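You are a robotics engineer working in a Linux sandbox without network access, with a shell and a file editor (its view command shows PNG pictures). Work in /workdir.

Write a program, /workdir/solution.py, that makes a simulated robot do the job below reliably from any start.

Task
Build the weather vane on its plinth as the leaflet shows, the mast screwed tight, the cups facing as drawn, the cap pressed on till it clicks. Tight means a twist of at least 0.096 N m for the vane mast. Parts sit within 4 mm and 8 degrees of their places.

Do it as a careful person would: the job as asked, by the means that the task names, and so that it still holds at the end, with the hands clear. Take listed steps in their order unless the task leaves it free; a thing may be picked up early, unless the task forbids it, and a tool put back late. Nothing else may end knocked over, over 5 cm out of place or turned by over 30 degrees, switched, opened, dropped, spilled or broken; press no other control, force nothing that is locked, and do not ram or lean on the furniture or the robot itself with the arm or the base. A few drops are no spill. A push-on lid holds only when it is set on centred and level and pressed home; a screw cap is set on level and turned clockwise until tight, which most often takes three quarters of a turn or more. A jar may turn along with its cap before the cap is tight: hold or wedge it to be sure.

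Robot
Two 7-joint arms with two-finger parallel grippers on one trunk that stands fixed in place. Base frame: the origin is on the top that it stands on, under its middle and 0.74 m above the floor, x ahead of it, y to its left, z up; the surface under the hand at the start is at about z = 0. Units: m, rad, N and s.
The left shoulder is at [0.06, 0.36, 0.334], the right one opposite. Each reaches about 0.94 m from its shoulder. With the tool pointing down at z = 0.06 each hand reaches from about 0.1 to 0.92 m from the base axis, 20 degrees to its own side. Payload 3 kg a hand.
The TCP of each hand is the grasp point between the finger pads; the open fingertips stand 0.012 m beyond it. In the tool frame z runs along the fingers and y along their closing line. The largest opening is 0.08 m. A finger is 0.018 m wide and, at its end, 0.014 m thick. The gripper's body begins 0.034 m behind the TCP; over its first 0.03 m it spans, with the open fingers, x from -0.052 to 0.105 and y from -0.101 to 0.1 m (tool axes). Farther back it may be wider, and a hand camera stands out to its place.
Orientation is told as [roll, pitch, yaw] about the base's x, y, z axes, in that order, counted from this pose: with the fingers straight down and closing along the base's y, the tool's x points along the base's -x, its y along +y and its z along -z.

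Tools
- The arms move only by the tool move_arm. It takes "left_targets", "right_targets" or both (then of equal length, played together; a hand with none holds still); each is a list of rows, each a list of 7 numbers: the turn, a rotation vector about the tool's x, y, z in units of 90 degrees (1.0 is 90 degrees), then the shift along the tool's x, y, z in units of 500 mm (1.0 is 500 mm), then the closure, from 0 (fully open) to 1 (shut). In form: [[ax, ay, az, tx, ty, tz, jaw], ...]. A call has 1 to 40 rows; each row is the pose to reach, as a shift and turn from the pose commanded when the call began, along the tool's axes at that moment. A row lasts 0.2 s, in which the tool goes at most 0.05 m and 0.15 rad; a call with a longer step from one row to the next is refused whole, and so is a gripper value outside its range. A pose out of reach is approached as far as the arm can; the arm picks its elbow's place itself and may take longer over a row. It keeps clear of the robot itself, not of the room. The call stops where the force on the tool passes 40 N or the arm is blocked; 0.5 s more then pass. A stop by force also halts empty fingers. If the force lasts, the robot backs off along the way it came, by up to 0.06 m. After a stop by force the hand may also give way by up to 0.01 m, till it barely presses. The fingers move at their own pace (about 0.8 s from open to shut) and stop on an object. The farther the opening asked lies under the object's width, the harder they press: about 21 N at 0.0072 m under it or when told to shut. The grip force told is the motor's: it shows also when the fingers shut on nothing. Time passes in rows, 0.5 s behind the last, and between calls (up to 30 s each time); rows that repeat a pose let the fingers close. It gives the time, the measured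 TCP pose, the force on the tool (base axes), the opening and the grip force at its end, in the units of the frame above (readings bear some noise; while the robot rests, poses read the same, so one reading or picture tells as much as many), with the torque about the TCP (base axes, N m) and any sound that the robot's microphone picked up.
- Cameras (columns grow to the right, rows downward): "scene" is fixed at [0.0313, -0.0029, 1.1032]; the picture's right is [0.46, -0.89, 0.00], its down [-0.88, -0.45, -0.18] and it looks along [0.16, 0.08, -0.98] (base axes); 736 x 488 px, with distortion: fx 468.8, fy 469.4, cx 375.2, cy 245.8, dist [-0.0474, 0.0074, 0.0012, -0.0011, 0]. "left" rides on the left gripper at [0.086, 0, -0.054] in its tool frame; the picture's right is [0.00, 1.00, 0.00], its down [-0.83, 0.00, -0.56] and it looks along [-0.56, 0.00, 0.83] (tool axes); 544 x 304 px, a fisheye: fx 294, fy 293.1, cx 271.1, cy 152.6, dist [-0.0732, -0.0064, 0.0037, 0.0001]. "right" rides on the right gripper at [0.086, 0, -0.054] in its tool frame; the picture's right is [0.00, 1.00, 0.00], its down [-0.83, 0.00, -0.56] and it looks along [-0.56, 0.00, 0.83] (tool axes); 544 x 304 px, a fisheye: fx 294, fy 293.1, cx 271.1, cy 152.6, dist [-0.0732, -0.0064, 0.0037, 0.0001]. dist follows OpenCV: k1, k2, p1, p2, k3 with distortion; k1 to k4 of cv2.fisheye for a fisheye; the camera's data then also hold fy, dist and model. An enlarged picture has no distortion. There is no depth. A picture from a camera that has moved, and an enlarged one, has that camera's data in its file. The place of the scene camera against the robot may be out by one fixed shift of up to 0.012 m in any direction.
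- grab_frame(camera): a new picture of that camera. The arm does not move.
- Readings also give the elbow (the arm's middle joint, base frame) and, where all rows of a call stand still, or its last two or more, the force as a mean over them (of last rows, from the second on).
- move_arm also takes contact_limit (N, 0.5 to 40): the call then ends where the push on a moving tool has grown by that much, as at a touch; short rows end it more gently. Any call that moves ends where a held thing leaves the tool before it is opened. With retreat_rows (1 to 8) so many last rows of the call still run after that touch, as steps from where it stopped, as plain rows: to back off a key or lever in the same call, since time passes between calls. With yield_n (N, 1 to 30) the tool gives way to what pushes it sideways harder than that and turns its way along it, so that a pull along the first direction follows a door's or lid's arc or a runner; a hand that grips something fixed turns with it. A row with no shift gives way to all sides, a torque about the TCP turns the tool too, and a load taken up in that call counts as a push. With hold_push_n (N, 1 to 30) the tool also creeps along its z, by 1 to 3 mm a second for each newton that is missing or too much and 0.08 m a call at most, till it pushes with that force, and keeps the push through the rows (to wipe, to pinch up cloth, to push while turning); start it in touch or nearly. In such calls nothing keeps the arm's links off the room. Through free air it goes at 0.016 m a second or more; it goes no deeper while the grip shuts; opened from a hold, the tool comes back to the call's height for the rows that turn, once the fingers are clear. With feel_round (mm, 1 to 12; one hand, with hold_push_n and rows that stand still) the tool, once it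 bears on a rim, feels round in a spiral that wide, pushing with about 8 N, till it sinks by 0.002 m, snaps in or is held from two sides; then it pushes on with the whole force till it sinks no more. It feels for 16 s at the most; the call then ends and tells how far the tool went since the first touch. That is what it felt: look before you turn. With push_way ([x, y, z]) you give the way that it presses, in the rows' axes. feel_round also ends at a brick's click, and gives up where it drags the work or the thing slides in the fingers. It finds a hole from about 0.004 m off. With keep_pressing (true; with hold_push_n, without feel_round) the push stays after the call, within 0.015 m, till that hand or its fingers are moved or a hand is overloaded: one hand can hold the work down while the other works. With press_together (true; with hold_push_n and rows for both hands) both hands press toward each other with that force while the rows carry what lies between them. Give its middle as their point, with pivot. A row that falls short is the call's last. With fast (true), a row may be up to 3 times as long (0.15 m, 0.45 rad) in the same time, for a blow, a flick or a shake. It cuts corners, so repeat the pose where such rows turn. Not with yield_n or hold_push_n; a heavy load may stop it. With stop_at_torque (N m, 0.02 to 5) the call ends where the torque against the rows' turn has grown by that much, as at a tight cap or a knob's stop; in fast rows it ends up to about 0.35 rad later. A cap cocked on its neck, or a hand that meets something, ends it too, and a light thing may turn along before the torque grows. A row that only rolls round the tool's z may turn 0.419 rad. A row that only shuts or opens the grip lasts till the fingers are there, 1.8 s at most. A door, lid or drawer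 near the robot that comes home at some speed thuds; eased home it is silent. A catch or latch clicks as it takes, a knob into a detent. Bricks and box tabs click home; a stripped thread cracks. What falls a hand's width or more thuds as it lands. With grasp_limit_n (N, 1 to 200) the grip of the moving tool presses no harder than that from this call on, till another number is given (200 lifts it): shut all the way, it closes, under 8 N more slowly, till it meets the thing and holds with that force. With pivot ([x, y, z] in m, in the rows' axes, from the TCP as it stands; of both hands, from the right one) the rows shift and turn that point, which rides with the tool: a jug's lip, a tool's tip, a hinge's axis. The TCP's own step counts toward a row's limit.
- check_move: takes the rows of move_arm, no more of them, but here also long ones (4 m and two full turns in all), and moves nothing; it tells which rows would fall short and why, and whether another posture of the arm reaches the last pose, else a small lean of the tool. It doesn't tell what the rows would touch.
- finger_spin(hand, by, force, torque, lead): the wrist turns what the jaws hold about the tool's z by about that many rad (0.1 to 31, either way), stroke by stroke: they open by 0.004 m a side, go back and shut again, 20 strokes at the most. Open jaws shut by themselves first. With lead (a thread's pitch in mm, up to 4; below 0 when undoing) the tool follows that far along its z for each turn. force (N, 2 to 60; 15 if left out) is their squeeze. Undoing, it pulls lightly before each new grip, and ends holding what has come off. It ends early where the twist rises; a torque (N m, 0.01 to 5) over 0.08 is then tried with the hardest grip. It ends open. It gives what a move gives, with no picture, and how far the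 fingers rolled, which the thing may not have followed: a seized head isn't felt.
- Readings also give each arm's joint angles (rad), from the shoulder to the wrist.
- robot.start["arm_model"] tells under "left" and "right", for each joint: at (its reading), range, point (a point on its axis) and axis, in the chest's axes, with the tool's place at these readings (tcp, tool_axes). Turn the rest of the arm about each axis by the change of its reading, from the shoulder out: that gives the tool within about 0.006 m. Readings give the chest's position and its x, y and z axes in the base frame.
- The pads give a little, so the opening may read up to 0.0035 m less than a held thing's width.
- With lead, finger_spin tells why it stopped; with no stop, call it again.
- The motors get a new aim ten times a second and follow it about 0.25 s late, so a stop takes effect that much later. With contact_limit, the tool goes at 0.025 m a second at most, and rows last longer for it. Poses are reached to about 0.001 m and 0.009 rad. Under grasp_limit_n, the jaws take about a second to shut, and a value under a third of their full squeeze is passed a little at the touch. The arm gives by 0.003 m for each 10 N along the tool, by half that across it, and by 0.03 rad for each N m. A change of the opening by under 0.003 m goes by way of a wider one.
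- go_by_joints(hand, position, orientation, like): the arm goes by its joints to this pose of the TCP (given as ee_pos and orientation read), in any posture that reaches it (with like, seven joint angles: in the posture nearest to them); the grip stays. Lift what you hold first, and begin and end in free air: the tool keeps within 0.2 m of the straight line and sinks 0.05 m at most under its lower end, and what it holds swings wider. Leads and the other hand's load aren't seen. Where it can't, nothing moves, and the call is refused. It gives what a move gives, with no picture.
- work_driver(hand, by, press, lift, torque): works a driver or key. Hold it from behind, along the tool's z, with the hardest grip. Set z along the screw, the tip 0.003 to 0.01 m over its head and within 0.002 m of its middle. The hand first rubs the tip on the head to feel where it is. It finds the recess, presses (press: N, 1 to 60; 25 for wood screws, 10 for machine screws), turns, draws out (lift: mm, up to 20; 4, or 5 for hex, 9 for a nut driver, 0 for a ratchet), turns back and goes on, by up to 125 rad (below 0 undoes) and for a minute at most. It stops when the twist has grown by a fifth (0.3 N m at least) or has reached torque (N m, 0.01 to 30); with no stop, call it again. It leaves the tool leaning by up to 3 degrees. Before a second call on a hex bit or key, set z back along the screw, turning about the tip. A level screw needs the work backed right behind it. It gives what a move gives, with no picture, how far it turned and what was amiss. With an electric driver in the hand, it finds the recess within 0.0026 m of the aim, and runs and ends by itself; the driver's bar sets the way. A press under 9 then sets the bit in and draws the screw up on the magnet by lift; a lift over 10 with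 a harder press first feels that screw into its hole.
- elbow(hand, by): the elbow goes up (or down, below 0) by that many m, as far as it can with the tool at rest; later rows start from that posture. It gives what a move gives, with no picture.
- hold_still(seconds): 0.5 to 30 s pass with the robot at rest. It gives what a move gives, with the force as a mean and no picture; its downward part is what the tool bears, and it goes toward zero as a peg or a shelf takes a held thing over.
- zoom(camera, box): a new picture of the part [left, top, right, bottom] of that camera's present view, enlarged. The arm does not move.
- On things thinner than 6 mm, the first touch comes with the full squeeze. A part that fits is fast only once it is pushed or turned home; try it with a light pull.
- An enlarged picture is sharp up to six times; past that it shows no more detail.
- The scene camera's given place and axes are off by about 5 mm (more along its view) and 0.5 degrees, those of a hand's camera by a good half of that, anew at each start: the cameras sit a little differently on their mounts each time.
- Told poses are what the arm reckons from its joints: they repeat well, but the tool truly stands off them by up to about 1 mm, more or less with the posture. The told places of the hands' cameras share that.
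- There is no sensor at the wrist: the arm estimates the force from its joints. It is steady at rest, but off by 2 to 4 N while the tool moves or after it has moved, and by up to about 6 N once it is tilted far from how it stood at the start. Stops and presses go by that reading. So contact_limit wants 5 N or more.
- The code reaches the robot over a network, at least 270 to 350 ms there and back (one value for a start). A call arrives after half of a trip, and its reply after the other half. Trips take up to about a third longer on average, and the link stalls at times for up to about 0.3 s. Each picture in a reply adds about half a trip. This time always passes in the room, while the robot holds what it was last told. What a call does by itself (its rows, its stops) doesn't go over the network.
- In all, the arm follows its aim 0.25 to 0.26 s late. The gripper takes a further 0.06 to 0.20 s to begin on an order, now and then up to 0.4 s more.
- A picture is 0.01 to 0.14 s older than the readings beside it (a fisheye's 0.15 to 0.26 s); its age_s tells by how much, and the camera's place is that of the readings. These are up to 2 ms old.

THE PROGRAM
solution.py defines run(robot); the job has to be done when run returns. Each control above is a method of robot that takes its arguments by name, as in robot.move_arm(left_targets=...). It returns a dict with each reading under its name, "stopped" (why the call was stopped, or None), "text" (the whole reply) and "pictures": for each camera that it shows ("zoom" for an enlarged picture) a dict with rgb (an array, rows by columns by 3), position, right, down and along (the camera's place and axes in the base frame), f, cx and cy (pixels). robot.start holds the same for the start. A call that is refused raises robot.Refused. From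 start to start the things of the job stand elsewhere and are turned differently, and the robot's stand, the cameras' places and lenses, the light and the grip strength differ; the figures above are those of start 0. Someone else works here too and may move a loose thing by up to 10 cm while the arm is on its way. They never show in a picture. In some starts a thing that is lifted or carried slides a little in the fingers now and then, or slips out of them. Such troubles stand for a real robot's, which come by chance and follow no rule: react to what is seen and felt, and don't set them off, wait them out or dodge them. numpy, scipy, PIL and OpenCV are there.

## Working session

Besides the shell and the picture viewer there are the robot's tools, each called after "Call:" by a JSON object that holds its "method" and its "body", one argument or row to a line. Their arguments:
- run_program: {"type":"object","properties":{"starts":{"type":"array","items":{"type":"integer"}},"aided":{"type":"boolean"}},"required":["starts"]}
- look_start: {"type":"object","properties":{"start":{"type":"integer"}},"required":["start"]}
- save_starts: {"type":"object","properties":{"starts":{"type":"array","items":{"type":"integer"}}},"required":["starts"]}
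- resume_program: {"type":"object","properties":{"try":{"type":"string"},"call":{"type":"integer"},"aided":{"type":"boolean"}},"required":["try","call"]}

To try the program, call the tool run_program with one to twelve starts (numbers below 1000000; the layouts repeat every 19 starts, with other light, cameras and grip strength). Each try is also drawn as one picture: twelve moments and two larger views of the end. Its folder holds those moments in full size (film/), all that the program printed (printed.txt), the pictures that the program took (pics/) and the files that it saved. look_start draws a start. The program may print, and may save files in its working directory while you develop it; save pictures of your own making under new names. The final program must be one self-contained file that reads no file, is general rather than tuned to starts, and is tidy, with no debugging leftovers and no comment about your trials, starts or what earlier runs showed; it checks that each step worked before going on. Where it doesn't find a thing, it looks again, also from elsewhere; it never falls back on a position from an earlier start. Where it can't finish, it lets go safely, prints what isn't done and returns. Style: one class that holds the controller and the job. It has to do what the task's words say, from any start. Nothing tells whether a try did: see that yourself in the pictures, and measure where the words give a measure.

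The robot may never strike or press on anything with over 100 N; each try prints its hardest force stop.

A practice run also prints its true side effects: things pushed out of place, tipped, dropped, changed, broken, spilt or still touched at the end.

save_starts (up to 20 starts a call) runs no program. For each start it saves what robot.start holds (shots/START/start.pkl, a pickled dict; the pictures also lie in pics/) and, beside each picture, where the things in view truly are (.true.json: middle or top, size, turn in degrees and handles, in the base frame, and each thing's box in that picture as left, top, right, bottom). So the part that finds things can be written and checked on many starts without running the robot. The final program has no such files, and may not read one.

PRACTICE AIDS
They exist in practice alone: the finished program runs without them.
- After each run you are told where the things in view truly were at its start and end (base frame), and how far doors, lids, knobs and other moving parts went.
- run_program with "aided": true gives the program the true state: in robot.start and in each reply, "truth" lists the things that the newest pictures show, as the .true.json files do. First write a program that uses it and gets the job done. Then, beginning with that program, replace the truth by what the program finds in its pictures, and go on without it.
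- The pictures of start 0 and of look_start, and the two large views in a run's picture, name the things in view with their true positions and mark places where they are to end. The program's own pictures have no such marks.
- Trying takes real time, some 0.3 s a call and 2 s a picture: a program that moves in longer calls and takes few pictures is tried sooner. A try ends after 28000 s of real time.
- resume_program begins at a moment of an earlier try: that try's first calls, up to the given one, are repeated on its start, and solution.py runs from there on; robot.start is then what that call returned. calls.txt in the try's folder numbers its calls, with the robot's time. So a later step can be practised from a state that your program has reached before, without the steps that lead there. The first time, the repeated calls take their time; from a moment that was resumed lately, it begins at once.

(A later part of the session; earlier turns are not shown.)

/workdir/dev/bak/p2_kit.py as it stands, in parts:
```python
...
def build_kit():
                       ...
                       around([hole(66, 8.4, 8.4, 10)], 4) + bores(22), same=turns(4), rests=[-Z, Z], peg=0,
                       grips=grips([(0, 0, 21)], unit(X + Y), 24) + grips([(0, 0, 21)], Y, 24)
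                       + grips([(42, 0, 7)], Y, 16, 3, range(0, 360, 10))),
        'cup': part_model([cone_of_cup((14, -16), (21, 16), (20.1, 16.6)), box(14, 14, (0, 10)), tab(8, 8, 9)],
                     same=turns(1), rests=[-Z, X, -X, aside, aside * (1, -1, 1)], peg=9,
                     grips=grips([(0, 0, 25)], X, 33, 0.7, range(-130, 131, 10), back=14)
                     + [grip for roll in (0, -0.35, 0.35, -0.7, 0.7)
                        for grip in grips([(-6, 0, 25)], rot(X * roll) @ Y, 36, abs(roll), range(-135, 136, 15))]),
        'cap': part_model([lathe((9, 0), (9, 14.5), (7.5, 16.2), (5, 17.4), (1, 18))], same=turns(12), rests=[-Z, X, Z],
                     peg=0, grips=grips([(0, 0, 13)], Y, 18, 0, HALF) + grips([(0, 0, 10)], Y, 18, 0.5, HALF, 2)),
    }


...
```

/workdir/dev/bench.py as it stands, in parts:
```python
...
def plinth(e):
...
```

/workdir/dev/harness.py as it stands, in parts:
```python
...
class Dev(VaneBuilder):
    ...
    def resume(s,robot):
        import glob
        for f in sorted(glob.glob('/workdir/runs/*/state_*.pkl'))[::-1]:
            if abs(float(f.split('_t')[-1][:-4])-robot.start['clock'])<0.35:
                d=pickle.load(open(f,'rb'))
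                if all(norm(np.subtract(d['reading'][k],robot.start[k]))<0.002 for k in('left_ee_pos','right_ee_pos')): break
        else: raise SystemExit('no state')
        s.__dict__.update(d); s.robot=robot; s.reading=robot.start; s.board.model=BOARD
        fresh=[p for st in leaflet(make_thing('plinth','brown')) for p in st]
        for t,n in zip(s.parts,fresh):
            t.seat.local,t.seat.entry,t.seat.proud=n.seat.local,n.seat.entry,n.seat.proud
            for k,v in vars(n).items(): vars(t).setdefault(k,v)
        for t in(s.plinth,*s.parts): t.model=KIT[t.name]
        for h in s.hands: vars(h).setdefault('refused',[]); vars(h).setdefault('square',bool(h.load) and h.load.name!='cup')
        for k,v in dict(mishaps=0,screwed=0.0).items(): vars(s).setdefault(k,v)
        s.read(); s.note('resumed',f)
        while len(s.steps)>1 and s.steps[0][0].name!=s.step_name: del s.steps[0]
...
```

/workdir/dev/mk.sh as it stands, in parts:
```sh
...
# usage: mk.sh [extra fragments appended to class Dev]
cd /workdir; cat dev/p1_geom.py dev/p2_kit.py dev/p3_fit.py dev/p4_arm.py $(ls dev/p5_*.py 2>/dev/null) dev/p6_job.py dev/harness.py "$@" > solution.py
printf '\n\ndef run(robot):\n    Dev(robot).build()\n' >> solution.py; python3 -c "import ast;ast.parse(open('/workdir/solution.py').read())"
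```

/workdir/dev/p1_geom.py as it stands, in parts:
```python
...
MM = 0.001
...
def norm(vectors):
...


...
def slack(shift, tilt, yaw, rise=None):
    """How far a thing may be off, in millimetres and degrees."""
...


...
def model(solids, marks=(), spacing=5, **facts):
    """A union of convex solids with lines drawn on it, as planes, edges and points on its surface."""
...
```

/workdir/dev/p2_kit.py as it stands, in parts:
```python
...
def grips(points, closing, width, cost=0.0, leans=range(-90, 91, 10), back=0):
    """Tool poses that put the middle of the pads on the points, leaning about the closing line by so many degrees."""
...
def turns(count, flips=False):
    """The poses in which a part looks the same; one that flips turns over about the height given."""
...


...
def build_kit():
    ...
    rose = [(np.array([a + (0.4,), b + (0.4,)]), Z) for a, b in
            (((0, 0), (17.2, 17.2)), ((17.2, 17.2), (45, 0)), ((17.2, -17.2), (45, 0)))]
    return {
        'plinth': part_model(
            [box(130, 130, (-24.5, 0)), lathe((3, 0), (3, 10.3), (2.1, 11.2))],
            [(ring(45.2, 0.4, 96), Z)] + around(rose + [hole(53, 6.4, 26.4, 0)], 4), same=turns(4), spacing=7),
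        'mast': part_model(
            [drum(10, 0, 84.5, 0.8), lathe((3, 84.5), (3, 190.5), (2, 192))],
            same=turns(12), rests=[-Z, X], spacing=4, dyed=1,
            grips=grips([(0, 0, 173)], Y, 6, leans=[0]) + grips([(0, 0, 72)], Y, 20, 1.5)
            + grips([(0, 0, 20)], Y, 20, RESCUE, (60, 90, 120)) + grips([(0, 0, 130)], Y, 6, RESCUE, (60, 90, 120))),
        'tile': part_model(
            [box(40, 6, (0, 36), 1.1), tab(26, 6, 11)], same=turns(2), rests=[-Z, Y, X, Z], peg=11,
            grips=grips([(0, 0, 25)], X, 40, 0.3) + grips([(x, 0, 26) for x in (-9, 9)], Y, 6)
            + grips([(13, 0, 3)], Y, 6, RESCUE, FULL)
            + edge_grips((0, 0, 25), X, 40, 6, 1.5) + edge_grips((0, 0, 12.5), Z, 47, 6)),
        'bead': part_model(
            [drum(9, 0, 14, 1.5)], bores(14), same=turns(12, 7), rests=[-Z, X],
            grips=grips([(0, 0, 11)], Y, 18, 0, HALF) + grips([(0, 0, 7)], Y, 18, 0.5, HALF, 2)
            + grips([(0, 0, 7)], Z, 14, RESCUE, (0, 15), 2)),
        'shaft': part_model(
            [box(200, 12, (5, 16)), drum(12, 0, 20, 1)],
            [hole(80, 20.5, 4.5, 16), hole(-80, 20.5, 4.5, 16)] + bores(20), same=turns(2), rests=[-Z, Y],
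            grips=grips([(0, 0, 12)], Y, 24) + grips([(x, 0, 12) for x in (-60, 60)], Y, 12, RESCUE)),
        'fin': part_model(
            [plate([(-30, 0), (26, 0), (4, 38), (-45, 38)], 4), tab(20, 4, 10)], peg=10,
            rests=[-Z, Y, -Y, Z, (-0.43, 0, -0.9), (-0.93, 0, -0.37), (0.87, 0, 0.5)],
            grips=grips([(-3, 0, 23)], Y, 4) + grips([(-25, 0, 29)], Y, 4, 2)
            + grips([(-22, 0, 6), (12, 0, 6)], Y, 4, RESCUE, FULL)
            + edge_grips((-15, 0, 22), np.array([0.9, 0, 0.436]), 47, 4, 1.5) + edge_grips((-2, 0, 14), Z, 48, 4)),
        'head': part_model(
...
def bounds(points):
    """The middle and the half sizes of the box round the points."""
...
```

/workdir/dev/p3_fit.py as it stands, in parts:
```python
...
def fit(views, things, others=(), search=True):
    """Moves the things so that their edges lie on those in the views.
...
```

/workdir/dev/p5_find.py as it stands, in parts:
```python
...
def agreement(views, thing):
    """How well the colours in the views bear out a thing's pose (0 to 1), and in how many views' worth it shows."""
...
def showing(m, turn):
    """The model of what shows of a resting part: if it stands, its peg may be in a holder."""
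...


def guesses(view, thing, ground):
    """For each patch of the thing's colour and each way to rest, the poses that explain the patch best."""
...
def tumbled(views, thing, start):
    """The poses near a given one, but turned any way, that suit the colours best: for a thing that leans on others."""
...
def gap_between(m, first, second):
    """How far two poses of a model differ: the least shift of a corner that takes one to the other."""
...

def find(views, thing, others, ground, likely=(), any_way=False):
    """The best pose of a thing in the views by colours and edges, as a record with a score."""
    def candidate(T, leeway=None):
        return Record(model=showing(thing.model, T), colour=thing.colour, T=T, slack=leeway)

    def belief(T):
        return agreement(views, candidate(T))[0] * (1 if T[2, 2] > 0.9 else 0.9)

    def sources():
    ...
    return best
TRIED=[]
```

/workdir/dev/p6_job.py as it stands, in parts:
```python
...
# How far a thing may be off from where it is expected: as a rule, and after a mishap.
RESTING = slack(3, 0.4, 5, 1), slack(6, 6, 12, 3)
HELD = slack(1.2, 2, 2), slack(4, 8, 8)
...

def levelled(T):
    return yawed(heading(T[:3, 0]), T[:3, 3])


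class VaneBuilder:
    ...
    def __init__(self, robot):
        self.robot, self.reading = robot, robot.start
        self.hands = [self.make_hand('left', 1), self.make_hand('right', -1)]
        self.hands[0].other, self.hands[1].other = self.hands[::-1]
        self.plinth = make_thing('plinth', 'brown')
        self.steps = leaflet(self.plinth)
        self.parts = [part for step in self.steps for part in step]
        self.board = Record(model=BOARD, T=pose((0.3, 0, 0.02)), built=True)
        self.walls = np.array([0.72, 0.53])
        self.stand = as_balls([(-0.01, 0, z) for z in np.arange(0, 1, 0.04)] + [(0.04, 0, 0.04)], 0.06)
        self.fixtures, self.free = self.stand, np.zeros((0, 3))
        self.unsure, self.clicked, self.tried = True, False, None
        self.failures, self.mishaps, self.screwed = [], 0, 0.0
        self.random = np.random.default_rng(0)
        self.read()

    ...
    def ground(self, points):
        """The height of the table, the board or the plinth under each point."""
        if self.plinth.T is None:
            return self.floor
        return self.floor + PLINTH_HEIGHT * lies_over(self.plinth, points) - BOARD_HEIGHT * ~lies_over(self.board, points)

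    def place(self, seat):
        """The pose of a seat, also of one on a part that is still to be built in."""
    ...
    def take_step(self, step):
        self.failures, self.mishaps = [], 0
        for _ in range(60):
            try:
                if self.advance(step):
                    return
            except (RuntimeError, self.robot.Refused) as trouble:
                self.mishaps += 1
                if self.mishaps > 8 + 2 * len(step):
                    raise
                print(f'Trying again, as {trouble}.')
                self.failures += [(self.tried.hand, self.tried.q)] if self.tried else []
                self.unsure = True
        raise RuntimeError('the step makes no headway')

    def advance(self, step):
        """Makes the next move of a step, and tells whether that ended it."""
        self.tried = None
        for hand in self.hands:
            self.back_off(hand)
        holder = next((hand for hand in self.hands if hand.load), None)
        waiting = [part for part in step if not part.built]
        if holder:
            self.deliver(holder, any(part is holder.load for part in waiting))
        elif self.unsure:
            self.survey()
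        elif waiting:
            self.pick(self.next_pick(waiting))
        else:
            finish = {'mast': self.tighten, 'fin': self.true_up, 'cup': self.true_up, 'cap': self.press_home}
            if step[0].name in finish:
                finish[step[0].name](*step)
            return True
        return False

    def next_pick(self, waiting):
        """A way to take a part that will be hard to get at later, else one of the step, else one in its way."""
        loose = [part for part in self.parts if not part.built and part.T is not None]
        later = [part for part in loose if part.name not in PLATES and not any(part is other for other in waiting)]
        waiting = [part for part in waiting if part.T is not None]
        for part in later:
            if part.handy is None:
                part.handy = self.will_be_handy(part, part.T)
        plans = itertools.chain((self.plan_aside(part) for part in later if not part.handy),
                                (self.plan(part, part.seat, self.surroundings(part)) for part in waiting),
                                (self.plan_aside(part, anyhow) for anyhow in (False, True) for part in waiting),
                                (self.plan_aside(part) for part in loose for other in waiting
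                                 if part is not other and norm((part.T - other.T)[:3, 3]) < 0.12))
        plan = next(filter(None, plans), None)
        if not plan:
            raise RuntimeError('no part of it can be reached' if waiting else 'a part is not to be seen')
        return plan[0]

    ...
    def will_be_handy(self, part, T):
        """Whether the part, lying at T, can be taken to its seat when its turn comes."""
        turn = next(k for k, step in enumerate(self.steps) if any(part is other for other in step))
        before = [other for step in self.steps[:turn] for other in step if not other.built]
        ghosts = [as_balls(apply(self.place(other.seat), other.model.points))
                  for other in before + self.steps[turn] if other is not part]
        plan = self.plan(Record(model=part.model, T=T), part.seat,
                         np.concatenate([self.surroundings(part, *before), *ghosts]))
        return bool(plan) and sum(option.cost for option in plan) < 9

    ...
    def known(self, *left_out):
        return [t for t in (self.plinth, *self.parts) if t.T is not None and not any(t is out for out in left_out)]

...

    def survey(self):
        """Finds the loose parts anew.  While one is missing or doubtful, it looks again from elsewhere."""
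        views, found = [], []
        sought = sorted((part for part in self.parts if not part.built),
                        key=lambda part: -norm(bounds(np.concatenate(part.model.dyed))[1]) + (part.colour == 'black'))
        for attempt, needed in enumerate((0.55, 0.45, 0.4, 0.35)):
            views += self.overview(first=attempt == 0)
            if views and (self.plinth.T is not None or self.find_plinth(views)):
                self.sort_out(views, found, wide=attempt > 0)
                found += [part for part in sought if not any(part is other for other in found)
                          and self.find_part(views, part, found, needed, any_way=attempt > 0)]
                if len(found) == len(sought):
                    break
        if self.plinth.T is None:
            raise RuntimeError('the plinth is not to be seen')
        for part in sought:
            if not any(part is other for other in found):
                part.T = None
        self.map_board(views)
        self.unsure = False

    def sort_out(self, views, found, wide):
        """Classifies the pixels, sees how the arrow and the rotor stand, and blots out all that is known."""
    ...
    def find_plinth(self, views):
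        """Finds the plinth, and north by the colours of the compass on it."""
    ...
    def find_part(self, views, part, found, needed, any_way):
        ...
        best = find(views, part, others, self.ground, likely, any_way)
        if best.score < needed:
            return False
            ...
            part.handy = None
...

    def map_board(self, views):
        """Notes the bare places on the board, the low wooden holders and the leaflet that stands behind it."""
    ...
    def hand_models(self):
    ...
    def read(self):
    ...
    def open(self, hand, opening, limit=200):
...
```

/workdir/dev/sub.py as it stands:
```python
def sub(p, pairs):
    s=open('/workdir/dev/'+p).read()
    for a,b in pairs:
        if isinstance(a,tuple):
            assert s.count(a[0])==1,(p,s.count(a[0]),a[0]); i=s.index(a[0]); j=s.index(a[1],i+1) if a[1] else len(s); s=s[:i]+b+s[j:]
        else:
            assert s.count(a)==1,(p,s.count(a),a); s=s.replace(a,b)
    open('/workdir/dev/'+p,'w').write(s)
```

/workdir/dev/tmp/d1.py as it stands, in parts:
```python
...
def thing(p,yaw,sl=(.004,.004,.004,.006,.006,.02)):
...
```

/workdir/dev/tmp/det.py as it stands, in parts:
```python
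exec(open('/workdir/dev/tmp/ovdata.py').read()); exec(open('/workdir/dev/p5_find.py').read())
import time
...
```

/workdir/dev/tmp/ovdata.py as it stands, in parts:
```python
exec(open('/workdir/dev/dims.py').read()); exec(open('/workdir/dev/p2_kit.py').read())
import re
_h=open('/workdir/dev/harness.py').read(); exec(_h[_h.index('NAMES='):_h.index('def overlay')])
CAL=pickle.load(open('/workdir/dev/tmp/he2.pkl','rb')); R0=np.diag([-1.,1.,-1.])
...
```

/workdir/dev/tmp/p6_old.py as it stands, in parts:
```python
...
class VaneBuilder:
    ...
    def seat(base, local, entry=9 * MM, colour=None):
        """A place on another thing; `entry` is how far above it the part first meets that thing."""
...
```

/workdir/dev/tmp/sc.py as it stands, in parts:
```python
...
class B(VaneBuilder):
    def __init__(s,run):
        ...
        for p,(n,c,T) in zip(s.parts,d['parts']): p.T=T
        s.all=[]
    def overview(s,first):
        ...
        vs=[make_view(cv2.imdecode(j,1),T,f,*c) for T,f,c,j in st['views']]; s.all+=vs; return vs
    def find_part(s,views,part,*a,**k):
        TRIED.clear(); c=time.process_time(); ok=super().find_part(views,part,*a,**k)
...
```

View /tmp/sc10.jpg

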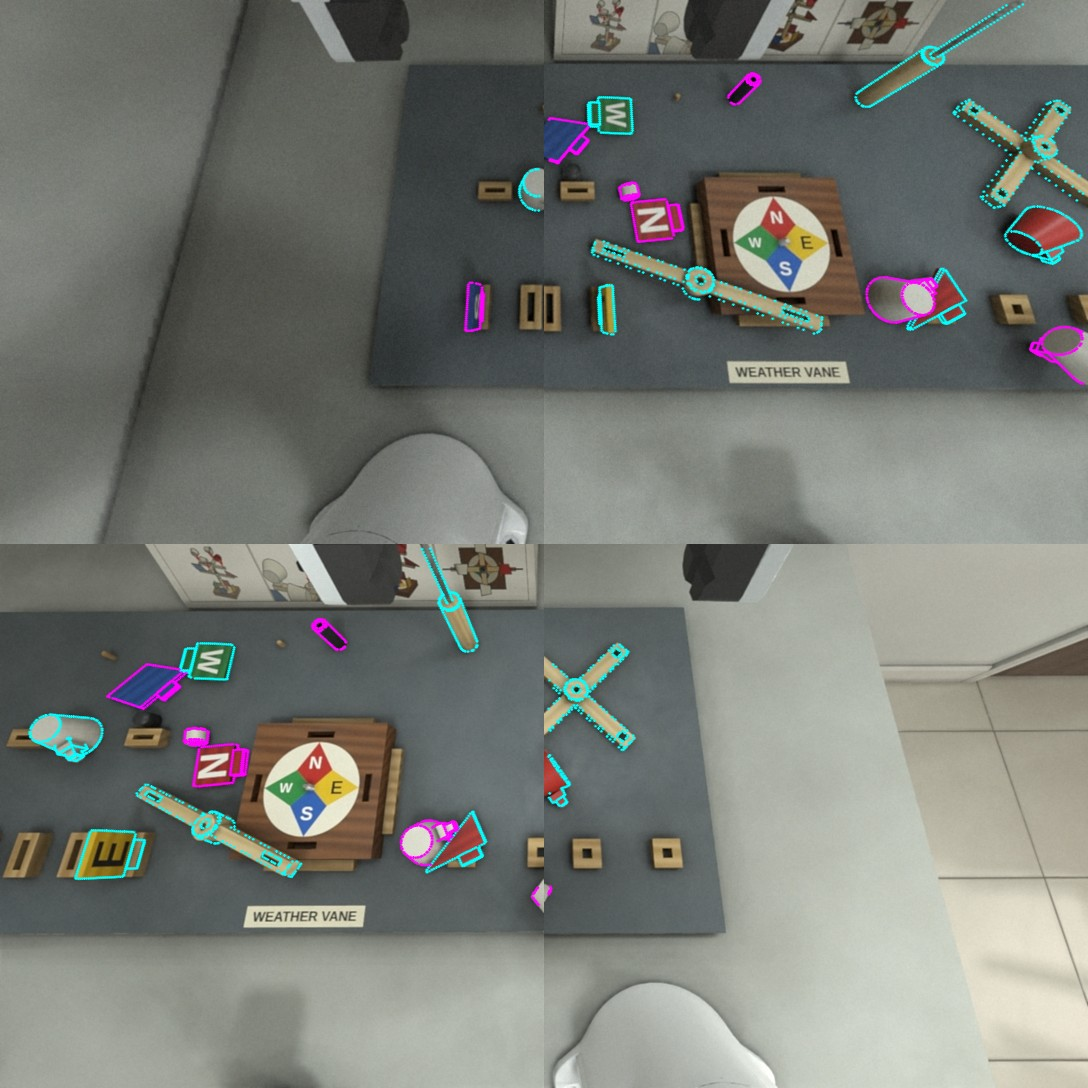

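```bash
cd /workdir && python3 - <<'E'
exec(open('/workdir/dev/sub.py').read())
sub('p2_kit.py',[
("same=turns(12), rests=[-Z, X],\n            grips=grips([(0, 0, 13)]","same=turns(12), rests=[-Z, X, Z],\n            grips=grips([(0, 0, 13)]"),
("same=turns(2), rests=[-Z, Y],","same=turns(2), rests=[-Z, Y, Z],"),
])
sub('p5_find.py',[
(("def find(views","TRIED=[]"),'''def find(views, thing, others, ground, last_seen=(), seats=(), thorough=False):
    """The best pose of a thing in the views by colours and edges, as a record with a score."""
    def candidate(T, leeway=None):
        return Record(model=showing(thing.model, T), colour=thing.colour, T=T, slack=leeway)

    def belief(T):
        return agreement(views, candidate(T))[0] * (1 if T[2, 2] > 0.9 else 0.9)

    def sources():
        yield last_seen, 1.15
        poses = [*seats, *(T for view in views for T in guesses(view, thing, ground))]
        yield poses, 1
        if thorough and poses:
            yield tumbled(views, thing, max(poses, key=belief)), 0.9

    best, enough = Record(score=0), 0.7 if thorough else 0.6
    for poses, trust in sources():
        tried = []
        for T in sorted(poses, key=belief, reverse=True):
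            if len(tried) > 8 or belief(T) < max(0.25, 0.8 * best.score):
                break
            if all(gap_between(thing.model, T, other) > 2 * MM + 0.1 * thing.model.radius for other in tried):
                tried.append(T)
                for leeway, share in (slack(2.5, 0.4, 6, 1), trust), (slack(3, 5, 6, 3), 0.8):
                    trial = candidate(T, leeway)
                    fit([view for view in views if agreement([view], trial)[1] > 0.2], [trial], others)
                    trial.score = share * trial.match * belief(trial.T); TRIED.append(trial)
                    best = max(best, trial, key=lambda trial: trial.score)
                    if best.score > enough:
                        break
        if best.score > enough:
            break
    return best
'''),
])
sub('p6_job.py',[
("RESTING = slack(3, 0.4, 5, 1), slack(6, 6, 12, 3)","RESTING = slack(3, 0.4, 5, 1), slack(6, 6, 12, 3), slack(6, 14, 14, 6)"),
("self.unsure, self.clicked, self.tried = True, False, None","self.unsure, self.clicked, self.tried, self.suspect = True, False, None, None"),
("""                self.failures += [(self.tried.hand, self.tried.q)] if self.tried else []
                self.unsure = True
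""","""                if self.tried:
                    self.failures.append((self.tried.hand, self.tried.q))
                    self.suspect = self.tried.part
                self.unsure = True
"""),
(("    def survey(self)","        if self.plinth.T is None:\n            raise"),'''    def survey(self):
        """Finds the loose parts anew.  It looks again from elsewhere for one that is missing or had a mishap."""
        views, found = [], []
        sought = sorted((part for part in self.parts if not part.built),
                        key=lambda part: -norm(bounds(np.concatenate(part.model.dyed))[1]) + (part.colour == 'black'))
        last_seen = [Record(**vars(part)) for part in sought if part.T is not None and part is not self.suspect]
        for attempt, needed in enumerate((0.55, 0.45, 0.4, 0.35)):
            views += self.overview(first=attempt == 0)
            if views and (self.plinth.T is not None or self.find_plinth(views)):
                self.sort_out(views, found, wide=attempt > 0)
                for part in sought:
                    if not among(part, found) and (attempt or part is not self.suspect):
                        found += [part] * self.find_part(views, part, found, last_seen, needed, thorough=attempt > 0)
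                if len(found) == len(sought):
                    break
'''),
("""            if not any(part is other for other in found):
                part.T = None
        self.map_board(views)
        self.unsure = False""","""            if not among(part, found):
                part.T = None
        self.map_board(views)
        self.unsure, self.suspect = False, None"""),
(("    def find_part(","        if best.score < needed"),'''    def find_part(self, views, part, found, last_seen, needed, thorough):
        others = [thing for thing in self.known() if thing.built] + found + self.hand_models()
        alike = [other.T for other in last_seen if (other.name, other.colour) == (part.name, part.colour)]
        best = find(views, part, others, self.ground, alike, [self.place(part.seat)] * part.seat.base.built, thorough)
'''),
("def levelled(T):",'''def among(thing, things):
    return any(thing is other for other in things)


def levelled(T):'''),
("any(part is holder.load for part in waiting)","among(holder.load, waiting)"),
("not any(part is other for other in waiting)]","not among(part, waiting)]"),
("if any(part is other for other in step))","if among(part, step))"),
("not any(t is out for out in left_out)]","not among(t, left_out)]"),
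])
s=open('/workdir/dev/harness.py').read().replace("dict(mishaps=0,screwed=0.0)","dict(mishaps=0,screwed=0.0,suspect=None)"); open('/workdir/dev/harness.py','w').write(s)
s=open('/workdir/dev/tmp/sc.py').read().replace("s.all=[]","s.all=[]; s.suspect=None"); open('/workdir/dev/tmp/sc.py','w').write(s)
E
export OMP_NUM_THREADS=1; (timeout 570 python3 -u dev/tmp/sc.py 11 12 > /tmp/f3.txt 2>&1 & timeout 570 python3 -u dev/tmp/sc.py 14 16 > /tmp/f2.txt 2>&1; wait); cat /tmp/f3.txt /tmp/f2.txt | grep -v "  ok"; python3 dev/mont.py /tmp/m.jpg 2 700 0 /tmp/sc11.jpg /tmp/sc16.jpg
```

```text
== start 11 sets 4 cpu 106
  MISSING white cup 4 0.17 31s [([0.32, -0.161, 0.033], 69), ([0.401, 0.027, 0.035], 83), ([0.418, -0.163, 0.033], 69), ([0.245, -0.375, 0.048], 0)]
  BAD black cap 4 0.36 26s [0.348, 0.143, 0.028] [ 4.  3. -0.] tilt 0/94 [ 4. -4.]
== start 12 sets 3 cpu 132
  BAD blue fin 2 0.58 16s [0.389, 0.266, 0.027] [ 1. -0. -6.] tilt 90/80 [  2. -13.]
  BAD wood cross 2 0.48 18s [0.318, -0.092, 0.049] [ -1.   3. -12.] tilt 166/14 [  2. -14.]
  BAD black cap 3 0.43 22s [0.353, 0.241, 0.028] [-60. -82.  -5.] tilt 117/180 [-6. -1.]
== start 14 sets 3 cpu 94
  BAD wood shaft 1 0.60 17s [0.266, 0.114, 0.029] [-0. -1. -0.] tilt 0/180 [-0. -0.]
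  BAD blue fin 1 0.63 4s [0.287, 0.316, 0.027] [ 1.  1. -6.] tilt 90/82 [  5. -17.]
== start 16 sets 4 cpu 155
  BAD red head 2 0.55 12s [0.274, 0.315, 0.034] [ -0.  -1. -12.] tilt 90/143 [  7. -31.]
```

View /tmp/m.jpg

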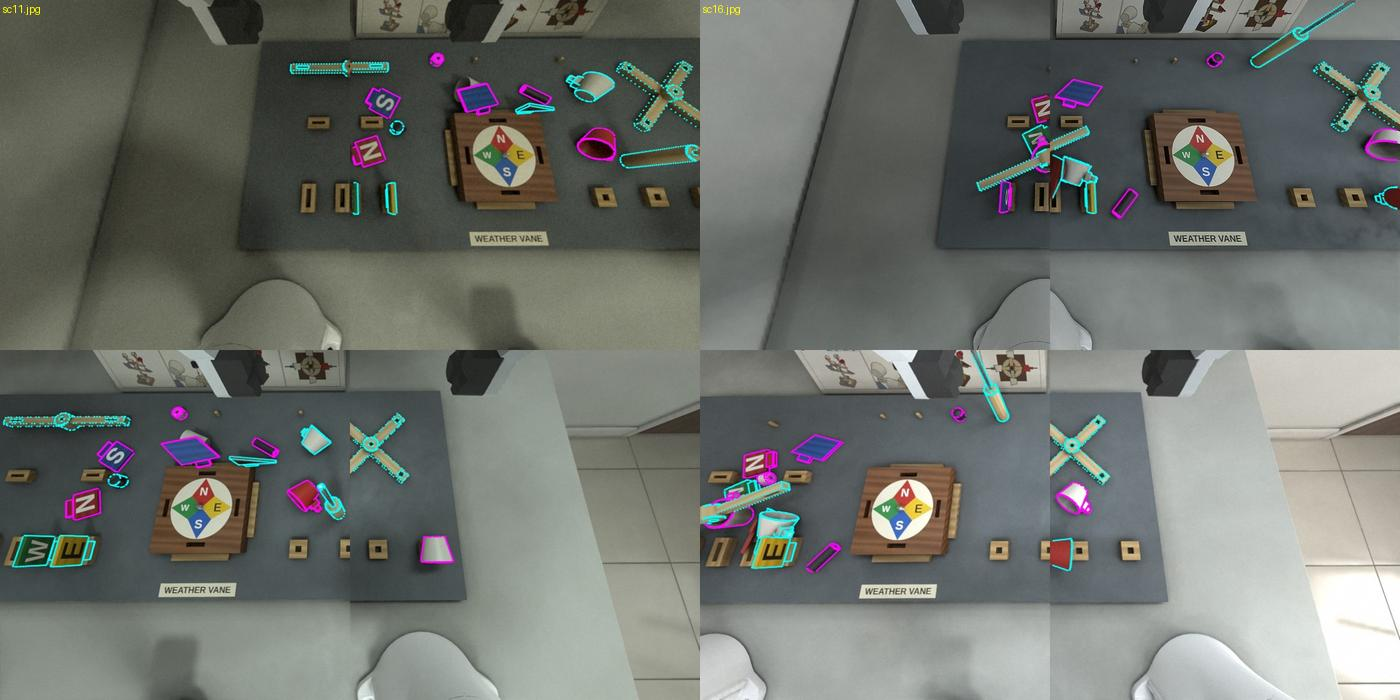

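```bash
cd /workdir && sh dev/mk.sh && wc -l dev/p*.py solution.py && cat dev/mk.sh && ls runs | tail -20
```

```text
   173 dev/p1_geom.py
   163 dev/p2_kit.py
   157 dev/p3_fit.py
    81 dev/p4_arm.py
   168 dev/p5_find.py
  1023 dev/p6_job.py
  1884 solution.py
  3649 total
#!/bin/sh
# usage: mk.sh [extra fragments appended to class Dev]
cd /workdir; cat dev/p1_geom.py dev/p2_kit.py dev/p3_fit.py dev/p4_arm.py $(ls dev/p5_*.py 2>/dev/null) dev/p6_job.py dev/harness.py "$@" > solution.py
printf '\n\ndef run(robot):\n    Dev(robot).build()\n' >> solution.py; python3 -c "import ast;ast.parse(open('/workdir/solution.py').read())"
012_start10
012_start3
012_start7
013_start0
013_start1
013_start13
013_start4
013_start5
013_start7
014_start0
015_start2
015_start3
015_start8
015_start9
016_start10
016_start11
016_start12
016_start14
016_start15
016_start16
```

```bash
cd /workdir && cat dev/p1_geom.py dev/p2_kit.py
```

```text
"""Builds the weather vane kit on its plinth with two arms.

Every part has a small solid model.  Parts are found by colour and outline, and their poses are refined by laying
the model's edges on enlarged pictures of the hand cameras.  One hand carries a part while the other one watches
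it from the side until it is over its seat.  Lengths are metres, except in the models, which are in millimetres.
"""
import bisect
import functools
import heapq
import itertools
from types import SimpleNamespace as Record

import cv2
import numpy as np
from scipy.linalg import block_diag
from scipy.sparse.csgraph import dijkstra
from scipy.spatial import ConvexHull
from scipy.spatial.distance import cdist
from scipy.spatial.transform import Rotation

MM = 0.001
PI = np.pi
X, Y, Z = np.eye(3)


# ---------------------------------------------------------------------------------------------------- geometry

def rot(vector):
    return Rotation.from_rotvec(np.array(vector, float)).as_matrix()


def rotvec(matrix):
    return Rotation.from_matrix(matrix).as_rotvec()


def pose(position=(0, 0, 0), turn=np.eye(3)):
    T = np.eye(4)
    T[:3, :3], T[:3, 3] = turn, position
    return T


def inv(T):
    return pose(-T[:3, :3].T @ T[:3, 3], T[:3, :3].T)


def apply(T, points):
    return np.asarray(points) @ T[:3, :3].T + T[:3, 3]


def shifted(T, shift):
    return pose(T[:3, 3] + shift, T[:3, :3])


def twisted(T, twist, about):
    """T shifted by twist[:3] and turned by twist[3:] about a point, all in the base frame."""
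    turn = rot(twist[3:])
    return pose(about + twist[:3] + turn @ (T[:3, 3] - about), turn @ T[:3, :3])


def norm(vectors):
    return np.linalg.norm(vectors, axis=-1)


def unit(vectors):
    return vectors / (norm(vectors)[..., None] + 1e-12)


def angle(a, b):
    return np.arccos(np.clip(unit(a) @ unit(b), -1, 1))


def heading(vector):
    return np.arctan2(vector[1], vector[0])


def yawed(turn, position=(0, 0, 0)):
    return pose(position, rot(Z * turn))


def wrap(value, period=2 * PI):
    return (value + period / 2) % period - period / 2


def aligning(a, b):
    """The least rotation that takes the direction a to b."""
    axis = np.cross(a, b)
    return rot(unit(axis if norm(axis) > 1e-9 else np.cross(a, [0.6, 0.8, 0.0])) * angle(a, b))


def slack(shift, tilt, yaw, rise=None):
    """How far a thing may be off, in millimetres and degrees."""
    return np.concatenate([np.array([shift, shift, shift if rise is None else rise]) * MM,
                           np.radians([tilt, tilt, yaw])])


# ------------------------------------------------------------------------------------------------ solid models

def box(x, y, z, bevel=0.0):
    """Corners of a box; each argument is a range or a width about zero."""
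    spans = [s if np.ndim(s) else (-s / 2, s / 2) for s in (x, y, z)]
    corners = np.array(list(itertools.product(*[(a + bevel, b - bevel) for a, b in spans])))
    if not bevel:
        return corners
    ball = unit(np.array([v for v in itertools.product((-1, -0.42, 0, 0.42, 1), repeat=3) if np.abs(v).max() == 1]))
    return (corners[:, None] + bevel * ball).reshape(-1, 3)


def ring(radius, z, n=48):
    a = np.arange(n) * 2 * PI / n
    return np.stack([radius * np.cos(a), radius * np.sin(a), np.full(n, z)], 1)


def lathe(*profile):
    return np.concatenate([ring(radius, z) for radius, z in profile])


def drum(radius, low, high, bevel):
    return lathe((radius - bevel, low), (radius, low + bevel), (radius, high - bevel), (radius - bevel, high))


def plate(outline, thickness):
    return np.array([(x, y, z) for x, z in outline for y in (-thickness / 2, thickness / 2)])


def hole(x, length, width, z):
    """The rim of a rectangular hole in a face that looks up."""
    return np.array([(x + a * length / 2, b * width / 2, z) for a, b in ((-1, -1), (1, -1), (1, 1), (-1, 1))]), Z


def around(items, count):
    """Copies of point sets or marks, turned evenly about z."""
    turns = [rot(Z * k * 2 * PI / count).T for k in range(count)]
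    return [(item[0] @ R, item[1] @ R) if isinstance(item, tuple) else item @ R for R in turns for item in items]


def surface(hull, spacing):
    """Points spread over a convex hull, its corners first."""
    random = np.random.default_rng(0)
    faces = hull.points[hull.simplices]
    areas = norm(np.cross(faces[:, 1] - faces[:, 0], faces[:, 2] - faces[:, 0]))
    chosen = random.choice(len(faces), int(4 * areas.sum() / spacing ** 2), p=areas / areas.sum())
    inner = np.einsum('nk,nkj->nj', random.dirichlet((0.5, 0.5, 0.5), len(chosen)), faces[chosen])
    points = np.concatenate([hull.points[hull.vertices], inner])
    return points[np.unique((points / spacing).round(), axis=0, return_index=True)[1]]


def model(solids, marks=(), spacing=5, **facts):
    """A union of convex solids with lines drawn on it, as planes, edges and points on its surface."""
    m = Record(solids=[], planes=[], ends=[], normals=[], sharp=[], points=np.zeros((0, 3)), **facts)
    for points in solids:
        hull = ConvexHull(points * MM)
        m.solids.append(hull.points[hull.vertices])
        m.planes.append(np.unique(hull.equations.round(7), axis=0))
        m.points = np.concatenate([m.points, surface(hull, spacing * MM)])
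        faces = hull.equations[:, :3]
        for i, k in itertools.product(range(len(faces)), range(3)):
            j = hull.neighbors[i, k]
            bend = faces[i] @ faces[j]
            if i < j and bend < 0.99999:
                m.ends.append(hull.points[np.delete(hull.simplices[i], k)])
                m.normals.append((faces[i], faces[j]))
                m.sharp.append(bend < 0.85)
    for loop, normal in marks:
        for a, b in zip(loop, np.roll(loop, -1, 0)) if len(loop) > 2 else [loop]:
            m.ends.append(np.array([a, b]) * MM)
            m.normals.append((normal, normal))
            m.sharp.append(True)
    m.ends, m.normals, m.sharp = np.array(m.ends), np.array(m.normals), np.array(m.sharp)
    m.corners = np.concatenate(m.solids) if solids else m.ends.reshape(-1, 3)
    m.middle = (m.corners.min(0) + m.corners.max(0)) / 2
    m.radius = norm(m.corners - m.middle).max()
    return m


# ----------------------------------------------------------------------------------------------------- the kit

HALF, FULL = range(0, 91, 10), range(0, 360, 15)
RESCUE = 3


def grips(points, closing, width, cost=0.0, leans=range(-90, 91, 10), back=0):
    """Tool poses that put the middle of the pads on the points, leaning about the closing line by so many degrees."""
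    down = X if closing is Z else unit(closing * closing[2] - Z)
    result = []
    for point, lean, side in itertools.product(points, leans, (1, -1)):
        along = rot(closing * np.radians(lean)) @ down
        turn = np.stack([np.cross(side * closing, along), side * closing, along], 1)
        result.append(Record(T=pose((point - (3 + back) * along) * MM, turn), width=width * MM, cost=cost))
    return result


def edge_grips(point, closing, width, thickness, cost=RESCUE):
    """Grips on the edges of a plate that lies flat, with the fingertips just short of what it lies on."""
    result = grips([point], closing, width, cost, [way * lean for way in (1, -1) for lean in (35, 45, 55, 70, 90, 110, 130)])
    for grip in result:
        across, _, along = grip.T[:3, :3].T
        side = np.sign(along[1])
        shift = -9 * (along + across * np.clip(2 * side * across[1], -1, 1))
        shift[1] = side * (thickness / 2 - 1 - 9 * (abs(along[1]) + abs(across[1])))
        grip.T = shifted(grip.T, shift * MM)
    return result


def turns(count, flips=False):
    """The poses in which a part looks the same; one that flips turns over about the height given."""
    result = [yawed(k * 2 * PI / count) for k in range(count)]
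    return result + [pose(Z * 2 * flips * MM, rot(X * PI)) @ T for T in result] if flips else result


def part_model(solids, marks=(), same=(np.eye(4),), rests=(-Z,), peg=0, grips=(), spacing=5, dyed=None):
    """A part's model.  Its stances are, for each way to rest, the turns about the upright that look unlike."""
    m = model(solids, marks, spacing, same=same, rests=unit(np.array(rests)), peg=peg * MM, grips=grips, stances=[])
    m.dyed, m.body = m.solids[:dyed], part_model(solids[:-1]) if peg else m
    for rest in m.rests:
        alike = sum(rest @ T[:3, :3] @ rest > 0.99 for T in same)
        yaws = np.radians(np.arange(0, 360 / alike, 5 if m.radius > 0.06 else 15)) if alike < 12 else [0]
        m.stances.append([rot(Z * yaw) @ aligning(rest, -Z) for yaw in yaws])
    return m


def bores(height):
    return [(ring(4.2, height + 0.01), Z), (ring(4.2, -0.01), -Z)]


def tab(length, width, depth):
    return np.concatenate([box(length, width, (1.1 - depth, 0.2)), box(length - 1.6, width - 1.6, (-depth, 0))])


def cone_of_cup(*profile):
    return lathe(*profile) @ rot(Y * PI / 2).T + 25 * Z


def build_kit():
    """The parts.  Each has its origin where it rests on its seat, and z up as built.

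    `peg` is how far it reaches into its seat, and `rests` are its own directions that can point down on a table.
    A grip that costs as much as RESCUE only serves to move a part to a better place.
    """
    rose = [(np.array([a + (0.4,), b + (0.4,)]), Z) for a, b in
            (((0, 0), (17.2, 17.2)), ((17.2, 17.2), (45, 0)), ((17.2, -17.2), (45, 0)))]
    return {
        'plinth': part_model(
            [box(130, 130, (-24.5, 0)), lathe((3, 0), (3, 10.3), (2.1, 11.2))],
            [(ring(45.2, 0.4, 96), Z)] + around(rose + [hole(53, 6.4, 26.4, 0)], 4), same=turns(4), spacing=7),
        'mast': part_model(
            [drum(10, 0, 84.5, 0.8), lathe((3, 84.5), (3, 190.5), (2, 192))],
            same=turns(12), rests=[-Z, X], spacing=4, dyed=1,
            grips=grips([(0, 0, 173)], Y, 6, leans=[0]) + grips([(0, 0, 72)], Y, 20, 1.5)
            + grips([(0, 0, 20)], Y, 20, RESCUE, (60, 90, 120)) + grips([(0, 0, 130)], Y, 6, RESCUE, (60, 90, 120))),
        'tile': part_model(
            [box(40, 6, (0, 36), 1.1), tab(26, 6, 11)], same=turns(2), rests=[-Z, Y, X, Z], peg=11,
            grips=grips([(0, 0, 25)], X, 40, 0.3) + grips([(x, 0, 26) for x in (-9, 9)], Y, 6)
            + grips([(13, 0, 3)], Y, 6, RESCUE, FULL)
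            + edge_grips((0, 0, 25), X, 40, 6, 1.5) + edge_grips((0, 0, 12.5), Z, 47, 6)),
        'bead': part_model(
            [drum(9, 0, 14, 1.5)], bores(14), same=turns(12, 7), rests=[-Z, X],
            grips=grips([(0, 0, 11)], Y, 18, 0, HALF) + grips([(0, 0, 7)], Y, 18, 0.5, HALF, 2)
            + grips([(0, 0, 7)], Z, 14, RESCUE, (0, 15), 2)),
        'shaft': part_model(
            [box(200, 12, (5, 16)), drum(12, 0, 20, 1)],
            [hole(80, 20.5, 4.5, 16), hole(-80, 20.5, 4.5, 16)] + bores(20), same=turns(2), rests=[-Z, Y, Z],
            grips=grips([(0, 0, 12)], Y, 24) + grips([(x, 0, 12) for x in (-60, 60)], Y, 12, RESCUE)),
        'fin': part_model(
            [plate([(-30, 0), (26, 0), (4, 38), (-45, 38)], 4), tab(20, 4, 10)], peg=10,
            rests=[-Z, Y, -Y, Z, (-0.43, 0, -0.9), (-0.93, 0, -0.37), (0.87, 0, 0.5)],
            grips=grips([(-3, 0, 23)], Y, 4) + grips([(-25, 0, 29)], Y, 4, 2)
            + grips([(-22, 0, 6), (12, 0, 6)], Y, 4, RESCUE, FULL)
            + edge_grips((-15, 0, 22), np.array([0.9, 0, 0.436]), 47, 4, 1.5) + edge_grips((-2, 0, 14), Z, 48, 4)),
        'head': part_model(
            [plate([(-18, 0), (42, 0), (42, 1.7), (-18, 32)], 4), tab(20, 4, 10)], peg=10,
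            rests=[-Z, Y, -Y, -X, (0.45, 0, 0.89), (0.29, 0, -0.96)],
            grips=grips([(-3, 0, 15)], Y, 4) + grips([(-10, 0, 21)], Y, 4, 1)
            + grips([(-3, 0, 0), (25, 0, 5)], Y, 4, RESCUE, FULL)
            + edge_grips((12, 0, 4), X, 60, 4) + edge_grips((-11, 0, 11), Z, 42, 4)),
        'spacer': part_model(
            [drum(7, 0, 42, 0.5)], bores(42), same=turns(12, 21), rests=[-Z, X],
            grips=grips([(0, 0, 37)], Y, 14, 0, HALF) + grips([(0, 0, 28)], Y, 14, 0.5, HALF, 3)
            + grips([(0, 0, 21)], Z, 42, RESCUE, (0, 15), 3)),
        'cross': part_model(
            [box(152, 16, (0, 10)), box(16, 152, (0, 10)), drum(12, 0, 22, 1)],
            around([hole(66, 8.4, 8.4, 10)], 4) + bores(22), same=turns(4), rests=[-Z, Z],
            grips=grips([(0, 0, 21)], unit(X + Y), 24) + grips([(0, 0, 21)], Y, 24)
            + grips([(50, 0, 7)], Y, 16, RESCUE)),
        'cup': part_model(
            [cone_of_cup((14, -16), (21, 16), (20.1, 16.6)), box(14, 14, (0, 10)), tab(8, 8, 9)], peg=9,
            rests=[-Z, X, -X, (-0.21, 0.91, -0.36), (-0.21, -0.91, -0.36)],
            grips=grips([(0, 0, 25)], X, 33, 0.7, range(-170, 181, 10), back=14)
            + [grip for roll in (0, -0.35, 0.35, -0.7, 0.7)
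               for grip in grips([(-6, 0, 25)], rot(X * roll) @ Y, 36, abs(roll), range(-135, 136, 15))]
            + [grip for roll in (-1.2, 1.2) for grip in grips([(17, 0, 25)], rot(X * roll) @ Y, 42, RESCUE, FULL)]),
        'cap': part_model(
            [lathe((9, 0), (9, 14.5), (7.5, 16.2), (5, 17.4), (1, 18))], same=turns(12), rests=[-Z, X, Z],
            grips=grips([(0, 0, 13)], Y, 18, 0, HALF) + grips([(0, 0, 10)], Y, 18, 0.5, range(0, 140, 10), 2)
            + grips([(0, 0, 9)], Z, 18, RESCUE, (0, 15), 2)),
    }


KIT = build_kit()

# What stands round the plinth, counted from the board's top under its middle: the board with its label, the table near
# it, points on the leaflet that leans behind it, and how much room the arms have ahead and to the left.
PLINTH_HEIGHT, BOARD_HEIGHT = 24.5 * MM, 19 * MM
BOARD = model([box((-132, 210), 836, (-19, 0))], spacing=50)
BOARD_RIM = np.concatenate([np.linspace(a, b, 100) for a, b in BOARD.ends if a[2] == b[2] == 0])
LABEL = model([box((-126, -104), 112, (0, 0.5))], spacing=50)
TABLE = model([box((-230, 215), 1120, (-38, -19))], spacing=100)
LEAFLET = np.array([(0.235 + z / 4, y, z) for z in np.arange(-0.01, 0.26, 0.015) for y in np.linspace(-0.22, 0.22, 31)])
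ROOM = np.array([0.415, 0.635])

# The edges of a fully open finger that its own hand's camera sees, in the tool's frame.
FINGER_EDGES = np.array([[(9, 43, -6.2), (9, 48, -6.2)], [(-9, 41.5, -5.95), (-9, 47.5, -5.95)],
                         [(-8, 48.56, -6), (8, 48.56, -6)], [(9, 49.4, -5), (9, 49.36, 6)],
                         [(9, 54.35, -5), (9, 54.24, 6)], [(9, 42, 8.9), (9, 52, 8.9)],
                         [(-9, 48.28, -7), (-9, 53.44, -17)], [(9, 56.02, -7), (9, 64.79, -20)],
                         [(9, 48.28, -7), (9, 56.92, -20)]])
OPEN_FINGERS = model([], [(edge * (1, side, 1), unit(X - Z)) for edge in FINGER_EDGES for side in (1, -1)])


@functools.lru_cache(maxsize=None)
def hand_model(opening):
    """The hand as boxes in the tool's frame, for an opening in whole millimetres."""
    half = opening / 2
    fingers = [box(18, (half, half + 14.5), (-6, 12)), box(20, (half + 8, half + 22), (-20, -6)),
               box(22, (half + 6, half + 27), (-34, -20))]
    body = [box(40, 202, (-50, -34)), box(52, 206, (-100, -50)), box(44, 206, (-150, -100)), box(88, 88, (-160, -108)),
            box((-53, -26), 34, (-80, -42)), box((72, 92), 32, (-60, -41)), box((68, 108), 32, (-82, -50)),
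            box((25, 70), 16, (-104, -63))]
    m = model(fingers + [finger * (1, -1, 1) for finger in fingers] + body, spacing=8)
    m.boxes = np.array([bounds(solid) for solid in m.solids])
    return m


def bounds(points):
    """The middle and the half sizes of the box round the points."""
    return (points.min(0) + points.max(0)) / 2, (points.max(0) - points.min(0)) / 2
```

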